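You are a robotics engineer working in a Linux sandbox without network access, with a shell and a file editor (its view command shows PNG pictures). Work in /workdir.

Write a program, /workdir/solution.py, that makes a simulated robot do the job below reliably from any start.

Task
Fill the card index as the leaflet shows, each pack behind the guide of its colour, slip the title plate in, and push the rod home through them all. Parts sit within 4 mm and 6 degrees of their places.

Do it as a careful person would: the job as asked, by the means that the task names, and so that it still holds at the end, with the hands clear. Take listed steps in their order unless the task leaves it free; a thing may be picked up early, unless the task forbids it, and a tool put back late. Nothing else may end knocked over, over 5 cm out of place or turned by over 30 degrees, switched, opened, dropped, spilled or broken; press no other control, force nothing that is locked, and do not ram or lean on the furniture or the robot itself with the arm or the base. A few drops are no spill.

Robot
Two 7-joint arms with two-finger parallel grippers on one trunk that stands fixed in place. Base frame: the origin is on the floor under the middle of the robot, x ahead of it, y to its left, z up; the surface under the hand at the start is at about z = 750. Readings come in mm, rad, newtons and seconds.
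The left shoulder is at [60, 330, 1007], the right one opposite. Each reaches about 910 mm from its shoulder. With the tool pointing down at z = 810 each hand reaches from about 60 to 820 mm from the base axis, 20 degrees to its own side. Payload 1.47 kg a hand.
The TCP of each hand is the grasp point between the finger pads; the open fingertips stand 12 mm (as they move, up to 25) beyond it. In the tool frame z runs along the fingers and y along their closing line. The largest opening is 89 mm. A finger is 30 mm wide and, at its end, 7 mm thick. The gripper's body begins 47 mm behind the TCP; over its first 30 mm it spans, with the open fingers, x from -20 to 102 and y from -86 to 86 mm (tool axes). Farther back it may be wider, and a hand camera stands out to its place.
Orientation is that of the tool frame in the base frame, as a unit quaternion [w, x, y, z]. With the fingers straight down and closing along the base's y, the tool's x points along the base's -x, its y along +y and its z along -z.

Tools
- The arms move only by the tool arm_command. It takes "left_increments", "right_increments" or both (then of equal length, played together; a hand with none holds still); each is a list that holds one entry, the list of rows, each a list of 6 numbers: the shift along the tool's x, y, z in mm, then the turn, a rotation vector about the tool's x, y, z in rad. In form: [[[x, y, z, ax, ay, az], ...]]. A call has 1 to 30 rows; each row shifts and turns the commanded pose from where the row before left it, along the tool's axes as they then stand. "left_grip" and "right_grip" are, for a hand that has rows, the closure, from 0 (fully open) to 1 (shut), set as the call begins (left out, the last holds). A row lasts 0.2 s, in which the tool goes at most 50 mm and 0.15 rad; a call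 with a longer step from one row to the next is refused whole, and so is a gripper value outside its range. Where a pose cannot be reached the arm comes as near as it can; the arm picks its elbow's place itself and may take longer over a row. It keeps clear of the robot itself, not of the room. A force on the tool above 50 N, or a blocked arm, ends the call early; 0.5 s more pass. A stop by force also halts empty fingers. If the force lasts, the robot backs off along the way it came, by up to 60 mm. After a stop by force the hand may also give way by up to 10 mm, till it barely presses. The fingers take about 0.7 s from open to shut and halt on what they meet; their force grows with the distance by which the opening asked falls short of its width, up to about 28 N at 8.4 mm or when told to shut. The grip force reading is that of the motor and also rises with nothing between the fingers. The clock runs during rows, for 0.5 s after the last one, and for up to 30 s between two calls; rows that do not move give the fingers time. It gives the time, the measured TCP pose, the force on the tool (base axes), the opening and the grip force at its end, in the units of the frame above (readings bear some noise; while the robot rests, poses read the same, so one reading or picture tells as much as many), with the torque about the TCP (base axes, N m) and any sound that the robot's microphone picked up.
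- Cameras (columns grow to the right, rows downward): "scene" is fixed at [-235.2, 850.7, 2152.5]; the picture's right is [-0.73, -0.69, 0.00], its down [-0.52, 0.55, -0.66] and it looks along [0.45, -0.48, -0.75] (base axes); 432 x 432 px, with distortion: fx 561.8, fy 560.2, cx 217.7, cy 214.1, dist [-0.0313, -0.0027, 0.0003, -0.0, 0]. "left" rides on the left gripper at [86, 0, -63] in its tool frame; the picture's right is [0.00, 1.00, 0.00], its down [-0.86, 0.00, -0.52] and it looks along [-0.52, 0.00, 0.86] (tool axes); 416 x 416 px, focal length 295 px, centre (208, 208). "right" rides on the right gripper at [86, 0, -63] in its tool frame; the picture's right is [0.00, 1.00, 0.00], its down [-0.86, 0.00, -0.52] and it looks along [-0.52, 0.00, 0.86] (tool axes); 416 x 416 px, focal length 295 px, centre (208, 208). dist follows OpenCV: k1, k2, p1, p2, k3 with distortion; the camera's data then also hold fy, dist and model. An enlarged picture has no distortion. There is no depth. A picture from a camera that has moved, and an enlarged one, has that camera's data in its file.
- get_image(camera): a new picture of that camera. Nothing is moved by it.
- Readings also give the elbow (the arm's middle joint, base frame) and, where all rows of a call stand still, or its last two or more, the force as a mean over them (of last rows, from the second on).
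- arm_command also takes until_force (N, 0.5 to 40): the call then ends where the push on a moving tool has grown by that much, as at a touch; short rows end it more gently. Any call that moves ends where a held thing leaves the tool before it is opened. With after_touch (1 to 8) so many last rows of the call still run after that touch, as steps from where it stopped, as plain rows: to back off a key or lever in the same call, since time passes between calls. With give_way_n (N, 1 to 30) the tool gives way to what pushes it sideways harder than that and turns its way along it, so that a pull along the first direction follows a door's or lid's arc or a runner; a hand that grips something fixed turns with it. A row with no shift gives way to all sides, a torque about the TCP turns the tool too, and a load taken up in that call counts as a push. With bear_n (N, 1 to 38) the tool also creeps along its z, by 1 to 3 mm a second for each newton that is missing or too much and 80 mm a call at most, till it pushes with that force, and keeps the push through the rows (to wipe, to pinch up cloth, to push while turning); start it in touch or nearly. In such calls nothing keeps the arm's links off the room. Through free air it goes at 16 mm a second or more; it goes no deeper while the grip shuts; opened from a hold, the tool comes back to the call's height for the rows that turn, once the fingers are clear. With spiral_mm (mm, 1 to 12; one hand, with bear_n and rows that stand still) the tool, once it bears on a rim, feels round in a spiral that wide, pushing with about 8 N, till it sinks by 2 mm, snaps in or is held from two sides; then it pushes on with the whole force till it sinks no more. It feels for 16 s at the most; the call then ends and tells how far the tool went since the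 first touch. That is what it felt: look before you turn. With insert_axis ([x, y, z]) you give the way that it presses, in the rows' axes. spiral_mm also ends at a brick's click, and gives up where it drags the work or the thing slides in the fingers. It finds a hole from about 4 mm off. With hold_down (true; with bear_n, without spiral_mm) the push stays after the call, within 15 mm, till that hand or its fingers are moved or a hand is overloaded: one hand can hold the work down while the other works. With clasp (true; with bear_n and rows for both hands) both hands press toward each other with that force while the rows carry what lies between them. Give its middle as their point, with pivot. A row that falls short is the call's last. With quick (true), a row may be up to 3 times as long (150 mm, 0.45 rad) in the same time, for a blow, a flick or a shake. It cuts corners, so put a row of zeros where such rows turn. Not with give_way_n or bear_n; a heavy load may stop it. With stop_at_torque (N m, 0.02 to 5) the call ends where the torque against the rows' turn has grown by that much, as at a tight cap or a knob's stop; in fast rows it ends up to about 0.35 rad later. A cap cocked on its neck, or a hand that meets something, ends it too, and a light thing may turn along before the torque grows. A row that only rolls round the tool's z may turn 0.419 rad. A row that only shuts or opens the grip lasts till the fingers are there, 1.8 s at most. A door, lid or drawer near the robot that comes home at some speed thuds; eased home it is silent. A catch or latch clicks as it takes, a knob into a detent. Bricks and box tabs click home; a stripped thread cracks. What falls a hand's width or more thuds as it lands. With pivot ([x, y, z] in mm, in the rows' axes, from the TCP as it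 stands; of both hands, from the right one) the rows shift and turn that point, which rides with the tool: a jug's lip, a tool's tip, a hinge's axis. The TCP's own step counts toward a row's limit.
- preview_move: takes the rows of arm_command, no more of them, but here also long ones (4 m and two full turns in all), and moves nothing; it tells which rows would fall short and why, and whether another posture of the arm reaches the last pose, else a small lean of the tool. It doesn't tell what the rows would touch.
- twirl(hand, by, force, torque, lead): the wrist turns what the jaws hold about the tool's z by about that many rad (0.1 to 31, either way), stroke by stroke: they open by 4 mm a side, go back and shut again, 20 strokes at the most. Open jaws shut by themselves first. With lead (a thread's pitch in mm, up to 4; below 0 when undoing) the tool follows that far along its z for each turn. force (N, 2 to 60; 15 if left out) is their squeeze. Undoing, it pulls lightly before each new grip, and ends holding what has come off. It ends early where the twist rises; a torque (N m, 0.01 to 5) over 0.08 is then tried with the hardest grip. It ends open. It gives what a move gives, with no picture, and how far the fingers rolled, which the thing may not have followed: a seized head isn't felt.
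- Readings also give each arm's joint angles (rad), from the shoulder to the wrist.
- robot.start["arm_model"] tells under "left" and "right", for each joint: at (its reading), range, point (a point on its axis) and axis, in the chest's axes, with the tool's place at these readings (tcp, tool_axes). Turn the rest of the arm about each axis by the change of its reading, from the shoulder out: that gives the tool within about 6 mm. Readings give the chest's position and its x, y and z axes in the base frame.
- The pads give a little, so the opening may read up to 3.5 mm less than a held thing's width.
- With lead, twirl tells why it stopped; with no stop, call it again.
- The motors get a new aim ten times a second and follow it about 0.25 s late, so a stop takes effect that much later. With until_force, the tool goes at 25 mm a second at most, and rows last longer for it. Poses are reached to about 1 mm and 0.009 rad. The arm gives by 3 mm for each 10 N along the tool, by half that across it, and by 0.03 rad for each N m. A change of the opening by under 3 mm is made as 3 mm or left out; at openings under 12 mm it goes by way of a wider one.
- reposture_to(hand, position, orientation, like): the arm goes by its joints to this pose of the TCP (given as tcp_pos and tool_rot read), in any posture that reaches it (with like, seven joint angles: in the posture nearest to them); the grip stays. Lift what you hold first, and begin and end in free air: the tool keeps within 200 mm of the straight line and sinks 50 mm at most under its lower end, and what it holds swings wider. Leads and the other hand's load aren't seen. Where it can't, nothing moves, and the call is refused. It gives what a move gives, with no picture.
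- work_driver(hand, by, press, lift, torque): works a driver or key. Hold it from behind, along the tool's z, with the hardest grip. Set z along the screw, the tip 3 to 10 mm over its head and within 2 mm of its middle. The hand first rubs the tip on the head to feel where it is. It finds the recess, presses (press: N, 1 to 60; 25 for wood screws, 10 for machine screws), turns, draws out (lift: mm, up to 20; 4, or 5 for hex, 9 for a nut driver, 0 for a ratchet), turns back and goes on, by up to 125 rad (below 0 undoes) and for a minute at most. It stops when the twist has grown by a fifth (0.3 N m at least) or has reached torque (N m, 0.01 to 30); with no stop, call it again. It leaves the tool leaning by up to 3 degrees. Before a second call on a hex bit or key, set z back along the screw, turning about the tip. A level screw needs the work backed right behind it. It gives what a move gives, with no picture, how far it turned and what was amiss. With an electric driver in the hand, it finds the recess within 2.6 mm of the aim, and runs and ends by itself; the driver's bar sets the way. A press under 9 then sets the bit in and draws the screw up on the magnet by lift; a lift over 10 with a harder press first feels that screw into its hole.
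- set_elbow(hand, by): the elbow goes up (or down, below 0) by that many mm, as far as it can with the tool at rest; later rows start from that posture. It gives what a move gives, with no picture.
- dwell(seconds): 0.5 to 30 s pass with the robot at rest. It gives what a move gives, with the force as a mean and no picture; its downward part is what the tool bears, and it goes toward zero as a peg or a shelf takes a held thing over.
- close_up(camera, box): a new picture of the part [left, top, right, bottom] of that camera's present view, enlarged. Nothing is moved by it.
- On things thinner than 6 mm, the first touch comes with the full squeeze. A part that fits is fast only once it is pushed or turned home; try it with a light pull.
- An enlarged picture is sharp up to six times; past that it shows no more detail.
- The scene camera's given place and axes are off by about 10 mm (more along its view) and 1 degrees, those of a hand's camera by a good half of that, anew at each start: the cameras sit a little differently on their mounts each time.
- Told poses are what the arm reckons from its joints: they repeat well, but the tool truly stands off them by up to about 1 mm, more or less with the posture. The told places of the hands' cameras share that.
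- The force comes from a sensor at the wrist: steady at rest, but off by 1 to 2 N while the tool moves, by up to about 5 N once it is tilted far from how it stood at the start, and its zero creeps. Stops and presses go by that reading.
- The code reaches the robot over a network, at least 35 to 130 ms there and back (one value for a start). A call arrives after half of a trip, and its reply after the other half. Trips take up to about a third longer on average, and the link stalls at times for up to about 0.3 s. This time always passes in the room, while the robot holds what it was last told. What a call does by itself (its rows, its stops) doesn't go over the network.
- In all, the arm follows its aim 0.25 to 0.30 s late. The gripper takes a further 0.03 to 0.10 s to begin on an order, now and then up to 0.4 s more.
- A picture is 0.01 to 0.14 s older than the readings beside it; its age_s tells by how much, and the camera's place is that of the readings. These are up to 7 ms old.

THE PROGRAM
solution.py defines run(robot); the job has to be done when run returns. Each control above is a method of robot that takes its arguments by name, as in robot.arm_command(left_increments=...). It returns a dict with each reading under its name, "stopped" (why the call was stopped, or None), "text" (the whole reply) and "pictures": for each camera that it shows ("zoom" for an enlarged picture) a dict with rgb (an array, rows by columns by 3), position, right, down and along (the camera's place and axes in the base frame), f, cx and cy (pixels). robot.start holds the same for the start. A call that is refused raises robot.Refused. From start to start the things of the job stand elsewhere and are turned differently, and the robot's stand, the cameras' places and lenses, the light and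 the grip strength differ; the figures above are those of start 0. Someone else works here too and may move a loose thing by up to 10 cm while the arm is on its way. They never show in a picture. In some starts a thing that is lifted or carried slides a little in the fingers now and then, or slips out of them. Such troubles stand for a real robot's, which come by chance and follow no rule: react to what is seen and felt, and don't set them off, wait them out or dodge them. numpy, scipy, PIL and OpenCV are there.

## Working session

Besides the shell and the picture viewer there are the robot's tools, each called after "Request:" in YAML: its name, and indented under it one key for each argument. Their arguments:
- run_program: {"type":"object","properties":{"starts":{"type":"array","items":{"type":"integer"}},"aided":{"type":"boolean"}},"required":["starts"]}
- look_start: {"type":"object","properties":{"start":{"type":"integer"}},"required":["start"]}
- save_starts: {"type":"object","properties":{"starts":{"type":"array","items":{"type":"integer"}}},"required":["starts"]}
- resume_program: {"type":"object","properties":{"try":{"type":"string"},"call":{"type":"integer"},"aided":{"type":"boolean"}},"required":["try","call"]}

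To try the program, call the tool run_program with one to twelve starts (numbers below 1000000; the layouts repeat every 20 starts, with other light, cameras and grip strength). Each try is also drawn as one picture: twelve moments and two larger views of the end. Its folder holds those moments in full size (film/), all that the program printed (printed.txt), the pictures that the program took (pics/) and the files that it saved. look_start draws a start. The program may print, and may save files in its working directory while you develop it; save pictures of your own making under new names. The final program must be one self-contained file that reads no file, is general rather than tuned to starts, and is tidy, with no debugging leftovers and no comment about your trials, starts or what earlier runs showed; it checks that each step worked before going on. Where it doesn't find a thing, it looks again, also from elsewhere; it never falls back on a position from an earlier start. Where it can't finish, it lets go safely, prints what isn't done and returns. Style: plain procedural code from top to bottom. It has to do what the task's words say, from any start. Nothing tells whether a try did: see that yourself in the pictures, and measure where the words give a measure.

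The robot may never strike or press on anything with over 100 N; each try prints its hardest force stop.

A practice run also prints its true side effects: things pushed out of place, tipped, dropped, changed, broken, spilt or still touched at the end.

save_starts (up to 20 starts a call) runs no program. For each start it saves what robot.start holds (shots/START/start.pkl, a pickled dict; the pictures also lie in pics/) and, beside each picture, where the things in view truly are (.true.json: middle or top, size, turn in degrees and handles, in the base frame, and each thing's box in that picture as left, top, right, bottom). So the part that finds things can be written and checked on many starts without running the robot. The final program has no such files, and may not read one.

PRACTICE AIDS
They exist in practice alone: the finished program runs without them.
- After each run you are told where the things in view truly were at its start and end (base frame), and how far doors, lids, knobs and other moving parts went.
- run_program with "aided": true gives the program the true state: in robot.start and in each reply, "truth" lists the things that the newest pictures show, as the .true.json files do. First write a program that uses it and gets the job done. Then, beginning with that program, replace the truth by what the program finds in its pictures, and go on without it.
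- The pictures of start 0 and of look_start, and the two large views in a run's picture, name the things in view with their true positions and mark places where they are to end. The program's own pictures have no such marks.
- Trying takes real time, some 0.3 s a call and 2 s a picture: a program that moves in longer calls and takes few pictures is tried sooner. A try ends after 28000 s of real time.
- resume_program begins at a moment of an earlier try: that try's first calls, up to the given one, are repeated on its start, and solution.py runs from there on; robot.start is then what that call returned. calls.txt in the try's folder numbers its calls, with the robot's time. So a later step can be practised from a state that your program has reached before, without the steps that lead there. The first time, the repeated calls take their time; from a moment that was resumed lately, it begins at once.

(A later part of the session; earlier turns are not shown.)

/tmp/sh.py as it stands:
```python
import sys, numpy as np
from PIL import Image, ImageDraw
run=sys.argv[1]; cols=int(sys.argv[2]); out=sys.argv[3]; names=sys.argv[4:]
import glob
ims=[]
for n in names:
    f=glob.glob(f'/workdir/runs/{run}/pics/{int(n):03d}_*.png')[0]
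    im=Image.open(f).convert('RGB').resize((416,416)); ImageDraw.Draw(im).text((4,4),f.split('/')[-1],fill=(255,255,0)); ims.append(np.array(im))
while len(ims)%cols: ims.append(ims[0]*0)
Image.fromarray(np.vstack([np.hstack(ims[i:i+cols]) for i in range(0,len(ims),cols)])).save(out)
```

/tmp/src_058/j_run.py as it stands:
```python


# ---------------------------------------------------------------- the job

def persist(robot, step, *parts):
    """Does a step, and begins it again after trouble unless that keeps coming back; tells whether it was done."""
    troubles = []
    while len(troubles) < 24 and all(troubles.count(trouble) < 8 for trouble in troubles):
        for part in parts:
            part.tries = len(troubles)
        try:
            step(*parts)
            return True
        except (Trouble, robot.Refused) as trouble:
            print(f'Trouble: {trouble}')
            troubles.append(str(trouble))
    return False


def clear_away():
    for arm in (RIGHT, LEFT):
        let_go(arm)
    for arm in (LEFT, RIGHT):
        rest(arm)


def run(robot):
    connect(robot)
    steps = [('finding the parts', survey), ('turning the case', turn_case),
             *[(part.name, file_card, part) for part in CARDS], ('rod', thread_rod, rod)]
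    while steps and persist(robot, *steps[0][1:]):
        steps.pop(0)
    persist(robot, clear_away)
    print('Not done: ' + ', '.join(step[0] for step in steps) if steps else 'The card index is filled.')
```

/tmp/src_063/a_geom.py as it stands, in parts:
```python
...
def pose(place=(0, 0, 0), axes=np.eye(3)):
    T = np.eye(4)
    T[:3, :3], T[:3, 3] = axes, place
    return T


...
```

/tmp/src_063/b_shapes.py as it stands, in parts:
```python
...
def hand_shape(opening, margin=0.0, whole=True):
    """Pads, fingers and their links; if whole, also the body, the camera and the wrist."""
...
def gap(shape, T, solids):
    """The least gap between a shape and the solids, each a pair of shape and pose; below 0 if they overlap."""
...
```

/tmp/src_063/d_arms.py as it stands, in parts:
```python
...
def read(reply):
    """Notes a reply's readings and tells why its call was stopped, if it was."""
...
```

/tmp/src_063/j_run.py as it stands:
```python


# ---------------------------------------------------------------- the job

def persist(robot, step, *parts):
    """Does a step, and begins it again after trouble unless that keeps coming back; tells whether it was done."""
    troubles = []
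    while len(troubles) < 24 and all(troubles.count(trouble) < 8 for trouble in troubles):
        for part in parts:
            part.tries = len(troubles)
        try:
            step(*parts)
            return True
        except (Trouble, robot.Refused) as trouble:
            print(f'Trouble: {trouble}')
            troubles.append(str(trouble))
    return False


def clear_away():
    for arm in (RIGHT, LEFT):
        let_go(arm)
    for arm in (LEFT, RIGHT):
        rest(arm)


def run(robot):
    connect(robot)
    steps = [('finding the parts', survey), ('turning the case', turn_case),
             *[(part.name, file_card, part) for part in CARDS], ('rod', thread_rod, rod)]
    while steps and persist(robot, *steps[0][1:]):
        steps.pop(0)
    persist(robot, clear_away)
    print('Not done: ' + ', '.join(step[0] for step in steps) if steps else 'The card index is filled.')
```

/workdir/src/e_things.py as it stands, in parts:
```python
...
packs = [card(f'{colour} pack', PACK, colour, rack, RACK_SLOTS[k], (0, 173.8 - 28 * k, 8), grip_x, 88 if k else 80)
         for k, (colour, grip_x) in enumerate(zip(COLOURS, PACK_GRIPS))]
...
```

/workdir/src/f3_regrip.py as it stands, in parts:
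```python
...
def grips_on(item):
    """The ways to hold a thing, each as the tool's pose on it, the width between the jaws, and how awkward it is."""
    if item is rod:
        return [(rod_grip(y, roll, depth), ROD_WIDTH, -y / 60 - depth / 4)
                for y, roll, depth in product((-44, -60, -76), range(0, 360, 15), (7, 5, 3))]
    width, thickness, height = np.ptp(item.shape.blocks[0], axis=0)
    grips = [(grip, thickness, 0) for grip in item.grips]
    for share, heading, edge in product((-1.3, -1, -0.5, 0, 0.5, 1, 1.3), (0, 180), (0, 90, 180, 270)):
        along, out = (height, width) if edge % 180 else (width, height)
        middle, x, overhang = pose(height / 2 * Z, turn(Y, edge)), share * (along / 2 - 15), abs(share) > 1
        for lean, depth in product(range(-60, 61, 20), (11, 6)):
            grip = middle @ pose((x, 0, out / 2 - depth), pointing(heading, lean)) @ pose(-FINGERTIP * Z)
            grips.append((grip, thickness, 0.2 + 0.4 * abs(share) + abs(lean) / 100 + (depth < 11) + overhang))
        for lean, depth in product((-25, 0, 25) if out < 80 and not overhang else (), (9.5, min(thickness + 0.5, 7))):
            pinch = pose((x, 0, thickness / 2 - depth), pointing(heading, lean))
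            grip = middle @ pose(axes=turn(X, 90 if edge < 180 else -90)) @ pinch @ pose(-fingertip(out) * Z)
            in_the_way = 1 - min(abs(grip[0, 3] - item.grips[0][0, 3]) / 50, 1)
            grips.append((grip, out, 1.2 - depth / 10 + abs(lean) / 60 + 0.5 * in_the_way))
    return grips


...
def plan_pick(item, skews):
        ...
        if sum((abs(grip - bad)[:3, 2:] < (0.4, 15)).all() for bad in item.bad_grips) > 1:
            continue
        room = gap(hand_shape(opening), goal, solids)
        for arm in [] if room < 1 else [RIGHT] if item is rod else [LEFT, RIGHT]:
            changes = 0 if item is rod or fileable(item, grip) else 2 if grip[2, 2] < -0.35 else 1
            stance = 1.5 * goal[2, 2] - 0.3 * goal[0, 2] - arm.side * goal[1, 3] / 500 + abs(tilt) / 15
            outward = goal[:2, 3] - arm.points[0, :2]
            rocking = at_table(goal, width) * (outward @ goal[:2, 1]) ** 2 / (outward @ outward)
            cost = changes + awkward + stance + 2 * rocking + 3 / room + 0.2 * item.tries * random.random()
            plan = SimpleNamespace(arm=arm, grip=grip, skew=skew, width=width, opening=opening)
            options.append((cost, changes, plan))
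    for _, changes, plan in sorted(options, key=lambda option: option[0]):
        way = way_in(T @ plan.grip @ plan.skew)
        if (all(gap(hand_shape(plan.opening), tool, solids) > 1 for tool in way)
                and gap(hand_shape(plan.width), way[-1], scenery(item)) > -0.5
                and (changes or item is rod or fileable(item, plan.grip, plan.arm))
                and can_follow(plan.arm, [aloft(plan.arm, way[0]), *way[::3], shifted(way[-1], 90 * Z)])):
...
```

```bash
cd /workdir; python3 - <<'E'
def sub(f,a,b):
    s=open(f).read(); assert s.count(a)==1,(f,a,s.count(a)); open(f,'w').write(s.replace(a,b))
sub('src/f3_regrip.py','''            grips.append((grip, out, 1.2 - depth / 10 + abs(lean) / 60 + 0.5 * in_the_way))
''','''            if gap(hand_shape(out + 2, whole=False), grip, [(item.shape, pose())]) > 0.5:
                grips.append((grip, out, 1.2 - depth / 10 + abs(lean) / 60 + 0.5 * in_the_way))
''')
sub('src/f3_regrip.py','+ 2 * rocking +','+ rocking +')
sub('src/j_run.py','len(troubles) < 24 and all(troubles.count(trouble) < 8','len(troubles) < 30 and all(troubles.count(trouble) < 12')
E
cat > dev/t49.py <<'E'
exec(open('/workdir/dev/lib.py').read())
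for g in guides+[plate,packs[0],stop]: print(g.name,sorted({(round(w),round(gr[0,3]),round(gr[2,3])) for gr,w,_ in grips_on(g) if w>20 and abs(gr[1,2])>.99}))
E
python3 dev/t49.py; cat runs/063_start562/printed.txt; ls runs/063_start562/pics/*.png | sed 's/.*\///' | sort -n | tail -62 | tr '\n' ' '
```

```text
orange guide [(78, -38, 39), (78, -19, 39), (78, 0, 39)]
green guide [(78, -38, 39), (78, -19, 39)]
pink guide [(78, -38, 39), (78, 38, 39)]
blue guide [(78, -38, 39), (78, 38, 39)]
yellow guide [(78, 19, 39), (78, 38, 39)]
grey guide [(78, 0, 39), (78, 19, 39), (78, 38, 39)]
title plate [(40, -15, 20), (40, -8, 20), (40, -7, 20), (40, 0, 20), (40, 7, 20), (40, 8, 20), (40, 15, 20), (60, 0, 15), (60, 0, 17), (60, 0, 18), (60, 0, 20), (60, 0, 22), (60, 0, 23), (60, 0, 25)]
orange pack [(74, -38, 37), (74, -19, 37), (74, 0, 37), (74, 19, 37), (74, 38, 37)]
back stop [(70, -38, 35), (70, -19, 35), (70, 0, 35), (70, 19, 35), (70, 38, 35)]
Trouble: the title plate is the wrong way round
Trouble: the title plate is the wrong way round
Trouble: the title plate is not seen in the fingers
Trouble: the case was not where it had stood
The card index is filled.
644_right.png 646_zoom.png 654_right.png 656_zoom.png 660_right.png 662_zoom.png 671_right.png 673_zoom.png 677_right.png 679_zoom.png 688_zoom.png 695_right.png 698_right.png 707_right.png 709_zoom.png 721_right.png 723_zoom.png 734_right.png 736_left.png 739_right.png 741_left.png 756_left.png 758_right.png 761_left.png 763_right.png 778_left.png 780_right.png 784_left.png 786_right.png 802_right.png 804_zoom.png 808_right.png 814_left.png 817_left.png 829_right.png 831_left.png 834_right.png 836_left.png 854_left.png 856_right.png 859_left.png 861_right.png 881_right.png 883_zoom.png 887_right.png 889_zoom.png 898_right.png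 900_zoom.png 904_right.png 906_zoom.png 915_right.png 917_zoom.png 921_right.png 923_zoom.png 934_zoom.png 942_right.png 945_right.png 963_zoom.png 966_zoom.png 971_zoom.png 974_zoom.png 989_zoom.png 
```

```bash
cd /workdir; python3 /tmp/sh.py 063_start562 4 v/a.png 698 709 723 736 804 808 814 831 883 889 900 934
```

```text
(no output)
```

View /workdir/v/a.png

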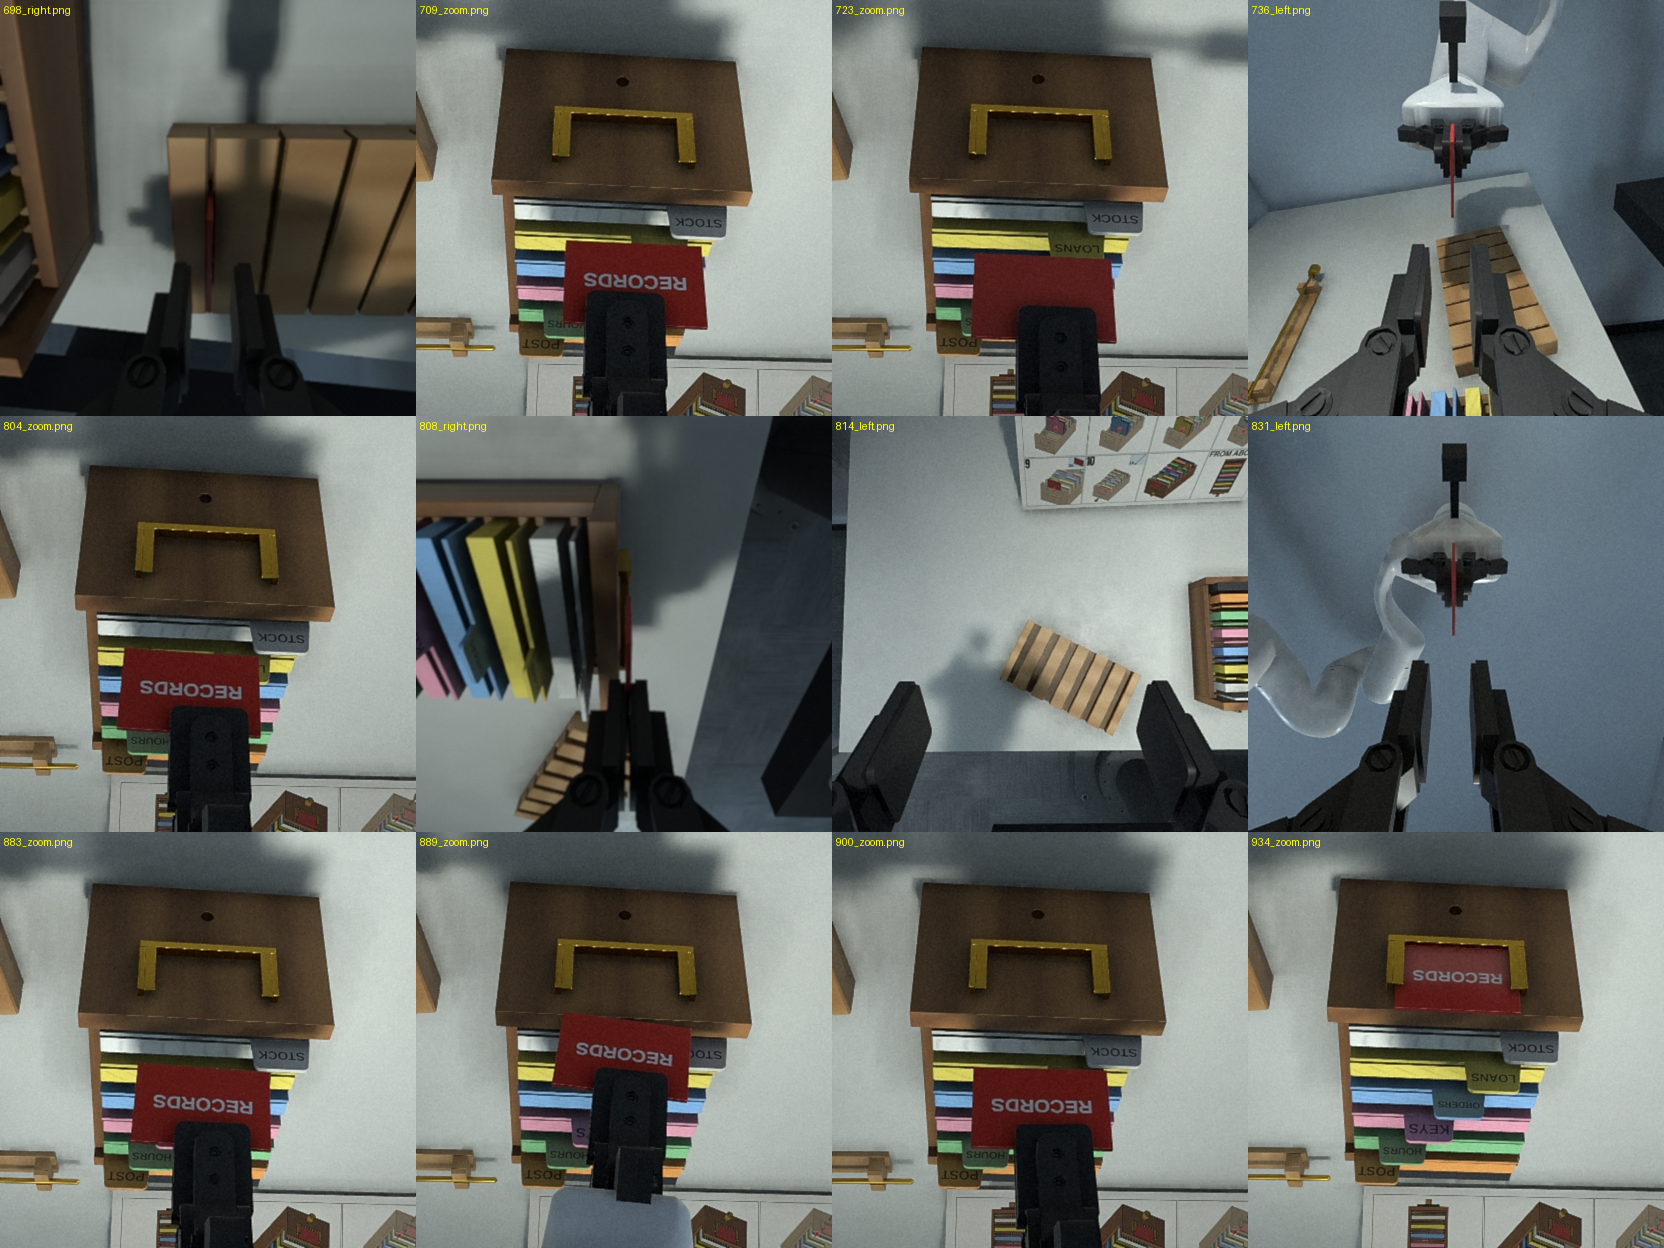

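```bash
cd /workdir && wc -l src/*.py && cat src/f2_fallen.py && cat dev/t43.py
```

```text
   69 src/a_geom.py
  146 src/b_shapes.py
  201 src/c_fit.py
  212 src/d_arms.py
  156 src/e_things.py
  165 src/f1_survey.py
  179 src/f2_fallen.py
  252 src/f3_regrip.py
  101 src/g_case.py
  178 src/h_cards.py
  127 src/i_rod.py
   34 src/j_run.py
 1820 total


# ---------------------------------------------------------------- finding a part that has fallen

def known_scene(view, others):
    """Pixel by pixel: the depth of the known things, the likeness to their paint, and whether they have an edge."""
    rows, columns = np.indices(view.rgb.shape[:2], np.float32)
    rays = np.array([(columns - view.centre[0]) / view.f, (rows - view.centre[1]) / view.f, np.ones_like(rows)])
    depth = (TABLE - view.eye[2, 3]) / np.minimum(np.tensordot(view.eye[2, :3], rays, 1), -0.01)
    expected, faces = likeness(view.colours, 'table'), np.zeros_like(rows)
    solids = [(item.shape, where(item), item.paint or 'wood') for item in others]
    for shape, T, paint in solids + [(*hand, 'black') for hand in view.hands]:
        eye, before = inverse(T) @ view.eye, depth.copy()
        steps = 1 / np.tensordot(eye[:3, :3] + 1e-9, rays, 1).astype(np.float32)
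        for ends in (shape.blocks - eye[:3, 3]).astype(np.float32):
            a, b = ends[:, :, None, None] * steps
            enter, leave = np.minimum(a, b), np.maximum(a, b).min(0)
            front = enter.max(0)
            hit = (front < leave) & (front > 0) & (front < depth)
            depth[hit], faces[hit] = front[hit], faces.max() + 1 + enter[:, hit].argmax(0)
        expected[depth < before] = likeness(view.colours[depth < before], paint)
    return depth, expected, cv2.morphologyEx(faces, cv2.MORPH_GRADIENT, np.ones((5, 5))) > 0


def clues(view, item):
    """What in a view speaks for this thing: its paint and edges where the known things do not explain them."""
    depth, expected, known_edges = known_scene(view, [other for other in found_things() if other is not item])
    paint = likeness(view.colours, item.paint)
    edges = ((cv2.Sobel(view.tones, -1, 1, 0) + 1j * cv2.Sobel(view.tones, -1, 0, 1)) ** 2).sum(2)
    edges = edges / (abs(edges) + 0.35 ** 2) * np.where(known_edges, 0.2, 1)
    layers = np.dstack([(paint - expected - 0.03) / (paint + expected + 0.1), edges.real, edges.imag])
    return view, np.pad(depth[1:-1, 1:-1], 1), layers.astype(np.float32)


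def read_clues(view, depth, layers, x, y, z):
    """The clues at points in the camera's frame; 0 where they are hidden."""
    column, row = (np.clip(view.f * u / np.maximum(z, 50) + centre + 0.5, 0, len(depth) - 1).astype(int)
                   for u, centre in zip((x, y), view.centre))
    return layers.reshape(-1, 3)[row * len(depth) + column] * (z < depth[row, column] + 3)[..., None]


def hot_spots(evidence, near):
    """The points over the table where the views agree most on unexplained paint."""
    points = np.mgrid[-250:250:4.0, -250:250:4.0, 2:100:4.0].reshape(3, -1).T + (*near[:2], TABLE)
    points = points[points[:, 0] > table.edge]
    votes = sum(read_clues(view, depth, cv2.GaussianBlur(layers, (0, 0), 1), *apply(inverse(view.eye), points).T)[:, 0]
                for view, depth, layers in evidence)
    return points[np.argsort(-votes)[:400]]


def appraise(evidence, shape, axes, middles, blur):
    """How well each of many poses, given by its axes and its middle, explains the clues."""
    size = np.ptp(bounds(shape), axis=0)
    edges = shape.edges[shape.edges[:, 4] == 0] if size[1] < size[0] else shape.edges
    edges = edges[np.linspace(0, len(edges) - 1, 48).astype(int)]
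    points = np.float32(np.vstack([edges[:, :3], core(shape, 80, 0)]) - bounds(shape).mean(0))
    scores = 0
    for view, depth, layers in evidence:
        if shape is ROD:
            layers = np.dstack([cv2.dilate(layers[..., 0], np.ones((2 * int(blur) + 1,) * 2)), layers[..., 1:]])
        R, t = np.float32(view.eye[:3, :3].T @ axes), np.float32((middles - view.eye[:3, 3]) @ view.eye[:3, :3])
        x, y, z = np.moveaxis(R @ points.T + t[..., None], 1, 0)
        z = np.maximum(z, 50)
        seen = read_clues(view, depth, cv2.GaussianBlur(layers, (0, 0), blur), x, y, z)
        dx, dy, dz = np.moveaxis(R @ np.float32(edges[:, 3:6].T), 1, 0)
        along = dx - dz * x[:, :48] / z[:, :48] + 1j * (dy - dz * y[:, :48] / z[:, :48])
        lines = -(along ** 2 / (abs(along) + 0.01) * (seen[:, :48, 1] - 1j * seen[:, :48, 2])).real.mean(1)
        facing = abs(np.einsum('nij,ni->nj', R, t / np.linalg.norm(t, axis=1, keepdims=True))) @ (size.min() / size)
        scores = scores + facing * seen[:, 48:, 0].mean(1) + 0.5 * np.sqrt(blur) * lines
    return scores / len(evidence)


def candidates(evidence, item, near, count=8000):
    """Likely poses of a thing that fell near this place: one search each for lying, standing and leaning."""
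    random, middle = np.random.default_rng(item.tries), bounds(item.shape).mean(0)
    seeds, size, poses = hot_spots(evidence, near), np.ptp(bounds(item.shape), axis=0), []
    for tilt, tilts in ((90 * (item is not rod), 2), (0, 10), (45, 90)):
        angles = np.c_[random.uniform(0, 360, count), random.normal(tilt, tilts, count),
                       180 * random.integers(0, 2, count) * (tilt > 0) + random.normal(0, tilts, count)]
        axes = Rotation.from_euler('ZXY', angles, degrees=True).as_matrix()
        middles = random.choice(seeds, count) + np.einsum('nij,nj->ni', axes, middle - core(item.shape, count))
        for blur in np.geomspace(6, 1.2, 14):
            middles[:, 2] = np.clip(middles[:, 2], TABLE - 4 + abs(axes[:, 2]) @ size / 2, TABLE + 130)
            best = np.argsort(-appraise(evidence, item.shape, axes, middles, blur))[:60]
            steps = random.normal(size=(900, 6)) * random.random((900, 1)) * blur
            steps[:60] = 0
            best = np.tile(best, 15)
            axes = Rotation.from_rotvec(6 * steps[:, 3:] / max(size.max(), 100)).as_matrix() @ axes[best]
            middles = middles[best] + 2.5 * steps[:, :3]
        poses.append(pose(middles[0], axes[0]) @ pose(-middle))
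    return poses


def title_print():
    """The plate's title as the leaflet shows it, at 3 pixels a mm."""
    ink = cv2.putText(np.zeros((80, 400), np.uint8), 'RECORDS', (10, 65), cv2.FONT_HERSHEY_SIMPLEX, 2, 1, 8)
    x, y, width, height = cv2.boundingRect(ink)
    return np.pad(cv2.resize(np.float32(ink[y:y + height, x:x + width]), (132, 20)), 4)


def title_shown(view, T):
    """How much a view speaks for (above 0) or against the title being where this pose of the plate has it."""
    x, z = np.meshgrid(np.arange(-75, 75) / 3, np.arange(75, 37, -1) / 3)
    points = apply(T, np.dstack([x, np.full_like(x, -plate.thickness / 2), z]))
    face = sample(np.log(view.rgb[..., 1] + 20), project(view, points)[0])
    detail = np.clip(face - cv2.GaussianBlur(face, (0, 0), 5), -0.2, 0.2)
    match = cv2.matchTemplate(detail, title_print(), cv2.TM_CCOEFF_NORMED).max()
    ray = (T - view.eye)[:3, 3]
    facing = max(T[:3, 1] @ ray / np.linalg.norm(ray), 0)
    return (match - 0.3) * facing * unhidden(view, points[9:30:4, 9::12].reshape(-1, 3), scenery(plate)).mean()


def marks_shown(views, item, T):
    """How much the views speak for this pose, by the outline and the hole or the title.

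    A hole counts only if its rim is very plain, since print can pass for a faint one."""
    if item is plate:
        return 400 * sum(title_shown(view, T) for view in views)
    holes = [] if item is rod else [ring(y, 4.75, 12) for y in item.shape.blocks[0, :, 1]]
    found = measure_edges(views, shape_of(item.shape.blocks, item.shape.edges, *holes), T, scenery(item), 2)
    return (found[1].max(1) - 0.85).sum() if found else 0


def right_way_round(views, item, T, before):
    """Of the four ways a thing can fill an outline, the one that the views show, or else the one it had before."""
    middle = pose(item.shape.blocks[0].mean(0) * Z)
    ways = [T @ middle @ pose(axes=flip) @ inverse(middle) for flip in (np.eye(3), *[turn(a, 180) for a in (X, Y, Z)])]
    return max(ways, key=lambda way: marks_shown(views, item, way) + (way * before).sum(0)[:3] @ (2, 2, 15))


def spot(views, item, near, guesses):
    """The pose of a fallen thing in these views, or None."""
    evidence, middle, options = [clues(view, item) for view in views], bounds(item.shape).mean(0), []
    for guess in guesses + candidates(evidence, item, near):
        T = fit(views, item.shape, guess, spread(3, 3, 3, 3, 3, 3), scenery(item))[0]
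        T = right_way_round(views, item, T, item.last)
        T, share = fit(views, item.shape, T, spread(2, 2, 2, 2, 2, 2), scenery(item))
        merit = appraise(evidence, item.shape, T[None, :3, :3], apply(T, [middle]), 1.2)[0]
        tint = painted(views, item.shape, T, item.paint, scenery(item))
        if share > 0.5 and merit > 0.13 and tint > 0.1 and apply(T, middle)[0] > table.edge:
            options.append((merit, T))
    return max(options, key=lambda option: option[0])[1] if options else None


def seen_in_seat(views, part):
    """Whether the part is in its seat after all, where too little of it shows for a free search."""
    others = scenery(part)
    T, share = fit(views, part.shape, case.local @ part.seat, spread(1, 0.5, 1, 0.5, 0.5, 0.5), others)
    return share > 0.48 and painted(views, part.shape, T, part.paint, others) > 0.1


def seek(item):
    """Looks for a fallen thing from all round where it was last, then farther off, and then once more closely."""
    for arm in (LEFT, RIGHT):
        rise(arm)
        set_jaws(arm, 89)
    guesses = [item.last, *item.haunts[-1:]] + ([] if item is rod else [case.local @ item.seat])
    for aside in (0 * X, 130 * Y, -130 * Y, -110 * X, 110 * X):
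        near = apply(item.last, bounds(item.shape).mean(0)) + aside
        arm = LEFT if near[1] > 0 else RIGHT
        views = circle(arm, near, 360)
        if item is not rod and seen_in_seat(views, item):
            put(item, case.local @ item.seat)
            rest(arm)
            return
        T = spot(views, item, near, guesses) if views else None
        if T is not None:
            break
    else:
        raise Trouble(f'the {item.name} is nowhere to be seen')
    put(item, T)
    views += circle(arm, corners(item).mean(0), 300, corners(item))
    rest(arm)
    for stand in (case, rack, sorter):
        T, share = fit(views, stand.shape, upright(stand.local), spread(2, 2, 0.3, 0.1, 0.1, 1), scenery(stand))
        if share > 0.5:
            stand.local = T
    T = right_way_round(views, item, item.local, item.last)
    put(item, fit(views, item.shape, T, spread(2, 2, 2, 2, 2, 2), scenery(item))[0])
exec(open('/workdir/dev/lib.py').read())
D=load_views('060_start548'); M={d['hand']:inverse(d['tool'])@d['eye'] for d in D[12:]}
P0=pickle.load(open('/workdir/runs/060_start548/start.pkl','rb'))
TOLD={h:inverse(pose(P0[h+'_tcp_pos'],Rotation.from_quat(P0[h+'_tool_rot'],scalar_first=True).as_matrix()))@told_eye(P0['pictures'][h]) for h in M}
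def pic(n,hand,opening=17):
    f=glob.glob(f'/workdir/runs/059_start548/pics/{n:03d}_*.png')[0]; j=json.load(open(f[:-3]+'json')); j['rgb']=np.array(Image.open(f).convert('RGB'))
    tool=told_eye(j)@inverse(TOLD[hand]); v=view_of(j,tool@M[hand]); v.tool=tool; v.hands=[(hand_shape(opening,2.5,False),tool)]; return v
v=pic(715,'right'); print(pv(v.tool))
S0=pose((352.86,-220.95,750),turn(Z,-15.11)); S,q=fit([v],SORTER,S0,spread(3,3,.5,.1,.1,2)); print('sorter',pv(S),q, dv(S0@SORTER_SLOTS[6],S@SORTER_SLOTS[6]))
for name,B in (('old',S0),('new',S)):
    T,q=fit([v],PLATE,B@SORTER_SLOTS[6],spread(3.5,2,.5,.5,.3,1),[(SORTER,B)]); print(name,dv(S@SORTER_SLOTS[6],T),round(q,2),round(painted([v],PLATE,T,'red',[(SORTER,B)]),2))
V=[pic(n,'right',89) for n in (738,741,745,748,752,756,759,762)]
scenery=lambda *a:[(SORTER,S)]
FL=(np.eye(3),turn(X,180),turn(Y,180),turn(Z,180)); mid=pose(20*Z)
T,q=fit(V,PLATE,S@SORTER_SLOTS[6],spread(3,2,1,1,1,1),scenery()); print(q,pv(T))
for sub in (V[:4],V): print([round(marks_shown(sub,plate,T@mid@pose(axes=f)@inverse(mid))) for f in FL])
own=pic(790,'right',2.4); w=pic(792,'left',89); w.hands+=own.hands; scenery=lambda *a:[]
T,q=fit([w],PLATE,own.tool@inverse(plate.grips[0]),spread(4,1,4,.5,3,.5)); print(q,pv(T))
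print([round(marks_shown([w],plate,T@mid@pose(axes=f)@inverse(mid))) for f in FL])
```

```bash
cd /workdir && cat src/h_cards.py
```

```text
# ---------------------------------------------------------------- filing the cards

def watch_pose(arm, part):
    """Where the free hand's camera, between the arms, sees the part face on and leaves the other hand room."""
    target = apply(case.local, (0, 40, 70))
    distance = 345 + max(60 - part.seat[1, 3], 0) + 15 * (part.tries % 3)
    return aimed(arm, target, pointing(np.degrees(np.arctan2(target[1], 280)), 23), distance)


def stand_by(arm):
    goal = pose((case.local[0, 3] - 150, 100 * arm.side, 1080), pointing(10 * arm.side, 15))
    distance, angle = apart(arm.tool, goal)
    if distance > 5:
        (move if distance < 250 and angle < 45 else swing)(arm, goal)
    if arm.opening < 80:
        set_jaws(arm, 89)


def look_again(item):
    """For a thing that is not where it stood: finds its stand anew, and if that has not moved, takes it as fallen."""
    before = where(item)
    if item.base is not None:
        locate(item.base)
    if apart(before, where(item))[0] < 1.5:
        lose(item)
    raise Trouble(f'the {item.name} was not where it had been')


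def fetch(part):
    """Takes a standing part by its faces."""
    T, pinch = where(part), apply(part.grips[0], FINGERTIP * Z)
    arm = LEFT if T[1, 3] > case.local[1, 3] else RIGHT
    grip = next((grip for grip in part.grips if in_reach(arm, shifted(T @ grip, (10, 0, 50)))), None)
    if grip is None:
        raise Trouble(f'the {part.name} is out of reach')
    swing(arm, drawn_in(arm, shifted(T @ grip, 140 * Z)))
    stand_by(arm.other)
    set_jaws(arm, part.thickness + 14)
    for height in (80, 24):
        move(arm, drawn_in(arm, shifted(upright(T, pinch) @ grip, height * Z), T[:3, 0]))
        view = look(arm)
        T, share = fit([view], part.shape, T, spread(3.5, 2, 0.5, 0.5, 0.3, 1), scenery(part))
        if share < 0.42 or painted([view], part.shape, T, part.paint, scenery(part)) < 0.05:
            look_again(part)
    grasp(arm, part, upright(T, pinch) @ grip, grip, 14, part.thickness)


def inspect(part, slack):
    """Measures the case and the held part with both cameras; between the pads it can only shift in its own plane."""
    arm = part.base
    own = look(arm)
    track(own)
    other = look_on(arm.other, np.vstack([corners(case), corners(part)]))
    T, share = fit([own, other], part.shape, where(part), slack, scenery(part))
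    if share < 0.42:
        raise Trouble(f'the {part.name} is not seen in the fingers')
    put(part, nudged(where(part), between(where(part), T) * (1, 0, 1, 0, 1, 0)), arm)
    return other


def check_title(view):
    """Has the held plate turned round unless its title reads right from the front."""
    T = right_way_round([view], plate, where(plate), where(plate))
    if apart(T, where(plate))[1] > 90:
        put(plate, T, plate.base)
        plate.fallen = True
        stand_by(view.arm)
        raise Trouble('the title plate is the wrong way round')


def over_seat(part, height, x=0.0, y=0.0, roll=0.0):
    """The tool pose that holds the part over its place, with its foot at this height in the case."""
    T = pose((x, part.seat[1, 3] + part.bias + y, height), turn(Y, roll))
    return upright(case.local) @ T @ inverse(part.local)


def slide_in(part, side, y):
    """Puts one bottom corner between the walls, leans it on its wall and lets the other one follow."""
    arm, rim = part.base, part.rim
    roll = side * np.degrees(3 / bounds(part.shape)[1, 0])
    shy = -2.5 if part is plate or part is stop else 0.0
    high = max(rim + 14, 94 if part is plate else 0)
    if glide(arm, over_seat(part, high, -side, shy, roll), pace=5, until_force=5):
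        return False
    inspect(part, spread(1.5, 0.7, 1.5, 0.3, 1, 0.3))
    settle(arm, over_seat(part, high - 3, -1.3 * side, y + shy, roll), part.local[:3, 3])
    release = release_height(part, inverse(part.local))
    path = [over_seat(part, rim + 5, -1.3 * side, y + shy, roll), over_seat(part, rim - 0.5, -1.3 * side, y, roll),
            over_seat(part, rim - 0.5, side, y, roll), over_seat(part, rim - 6, side, y, roll / 2),
            over_seat(part, max(rim - 14, release))]
    return not (glide(arm, *path, pace=2, until_force=5) or glide(arm, over_seat(part, release), pace=4, until_force=7))


def insert(part):
    """Carries the held part to its slot, lowers it in as far as the fingers can go and lets it settle."""
    arm = part.base
    for side, y in ((1, 0), (-1, 0), (1, 0.9), (-1, -0.9), (1, -1.6), (-1, 1.6)):
        stand_by(arm.other)
        move(arm, shifted(arm.aim, 25 * Z), pace=8)
        lifted = shifted(arm.aim, max(TABLE + CARRY - corners(part)[:, 2].min(), 0) * Z)
        move(arm, drawn_in(arm, lifted, where(part)[:3, 0]), over_seat(part, CARRY), pace=28)
        move(arm.other, watch_pose(arm.other, part))
        view = inspect(part, spread(4, 1, 4, 0.5, 3, 0.5) * (1 + part.fallen))
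        if part is plate:
            check_title(view)
        move(arm, over_seat(part, 108), pace=10)
        if slide_in(part, side, y):
            part.drop = release_height(part, inverse(part.local)) - part.seat[2, 3]
            set_jaws(arm, part.thickness + 9)
            part.base, part.local = case, part.seat
            return
        if arm.opening < 1:
            raise Trouble(f'the {part.name} slipped from the fingers')
    raise Trouble(f'the {part.name} does not go into its slot')


def standing_proud(part, watcher):
    """How far the part stands above its seat: at most by the drop that was left when the fingers opened."""
    view = look_on(watcher, np.vstack([corners(case), corners(part)]))
    slack = spread(1, 0.3, 1 + part.drop / 3, 0.3, 2, 0.2)
    T, share = fit([view], part.shape, case.local @ part.seat, slack, scenery(part))
    if share < 0.35:
        lose(part)
        raise Trouble(f'the {part.name} is not seen in its slot')
    return apply(inverse(case.local @ part.seat) @ T, bounds(part.shape) * (1, 0, 0))[:, 2].max()


def press_down(arm, part):
    top = upright(case.local) @ part.seat @ pose((0, -3 if part is plate else 0, 11)) @ part.grips[0]
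    set_jaws(arm, 0)
    move(arm, shifted(top, 50 * Z))
    glide(arm, top, pace=4, until_force=8)


def regain(part):
    """Takes up a fallen part and passes it on till it is held fit for filing."""
    if not in_hand(part):
        pick_up(part)
    for _ in range(3):
        if fileable(part, inverse(part.local), part.base):
            carry(part.base, aloft(part.base, over_seat(part, CARRY)))
            return
        hand_over(part)
    raise Trouble(f'no good grip is found on the {part.name}')


def seated(part):
    offsets = apply(inverse(case.local @ part.seat) @ where(part), bounds(part.shape)) - bounds(part.shape)
    return (abs(offsets) < (3, 3.5, 3)).all()


def file_card(part):
    """Brings one part from wherever it is to its seat in the case."""
    check_hold(part)
    if where(part) is None:
        seek(part)
        if seated(part):
            part.base, part.local = case, part.seat
            return
    if part.base is not case:
        if part.fallen:
            regain(part)
        elif not in_hand(part):
            fetch(part)
        insert(part)
    arm = part.arm
    for _ in range(3):
        move(arm, shifted(arm.aim, 30 * Z), pace=15)
        rise(arm)
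        if standing_proud(part, arm.other) < 3:
            stand_by(arm.other)
            move(arm, pose((450, 280 * arm.side, 1100), arm.aim[:3, :3]))
            return
        press_down(arm, part)
    lose(part)
    raise Trouble(f'the {part.name} does not sink to its seat')
```

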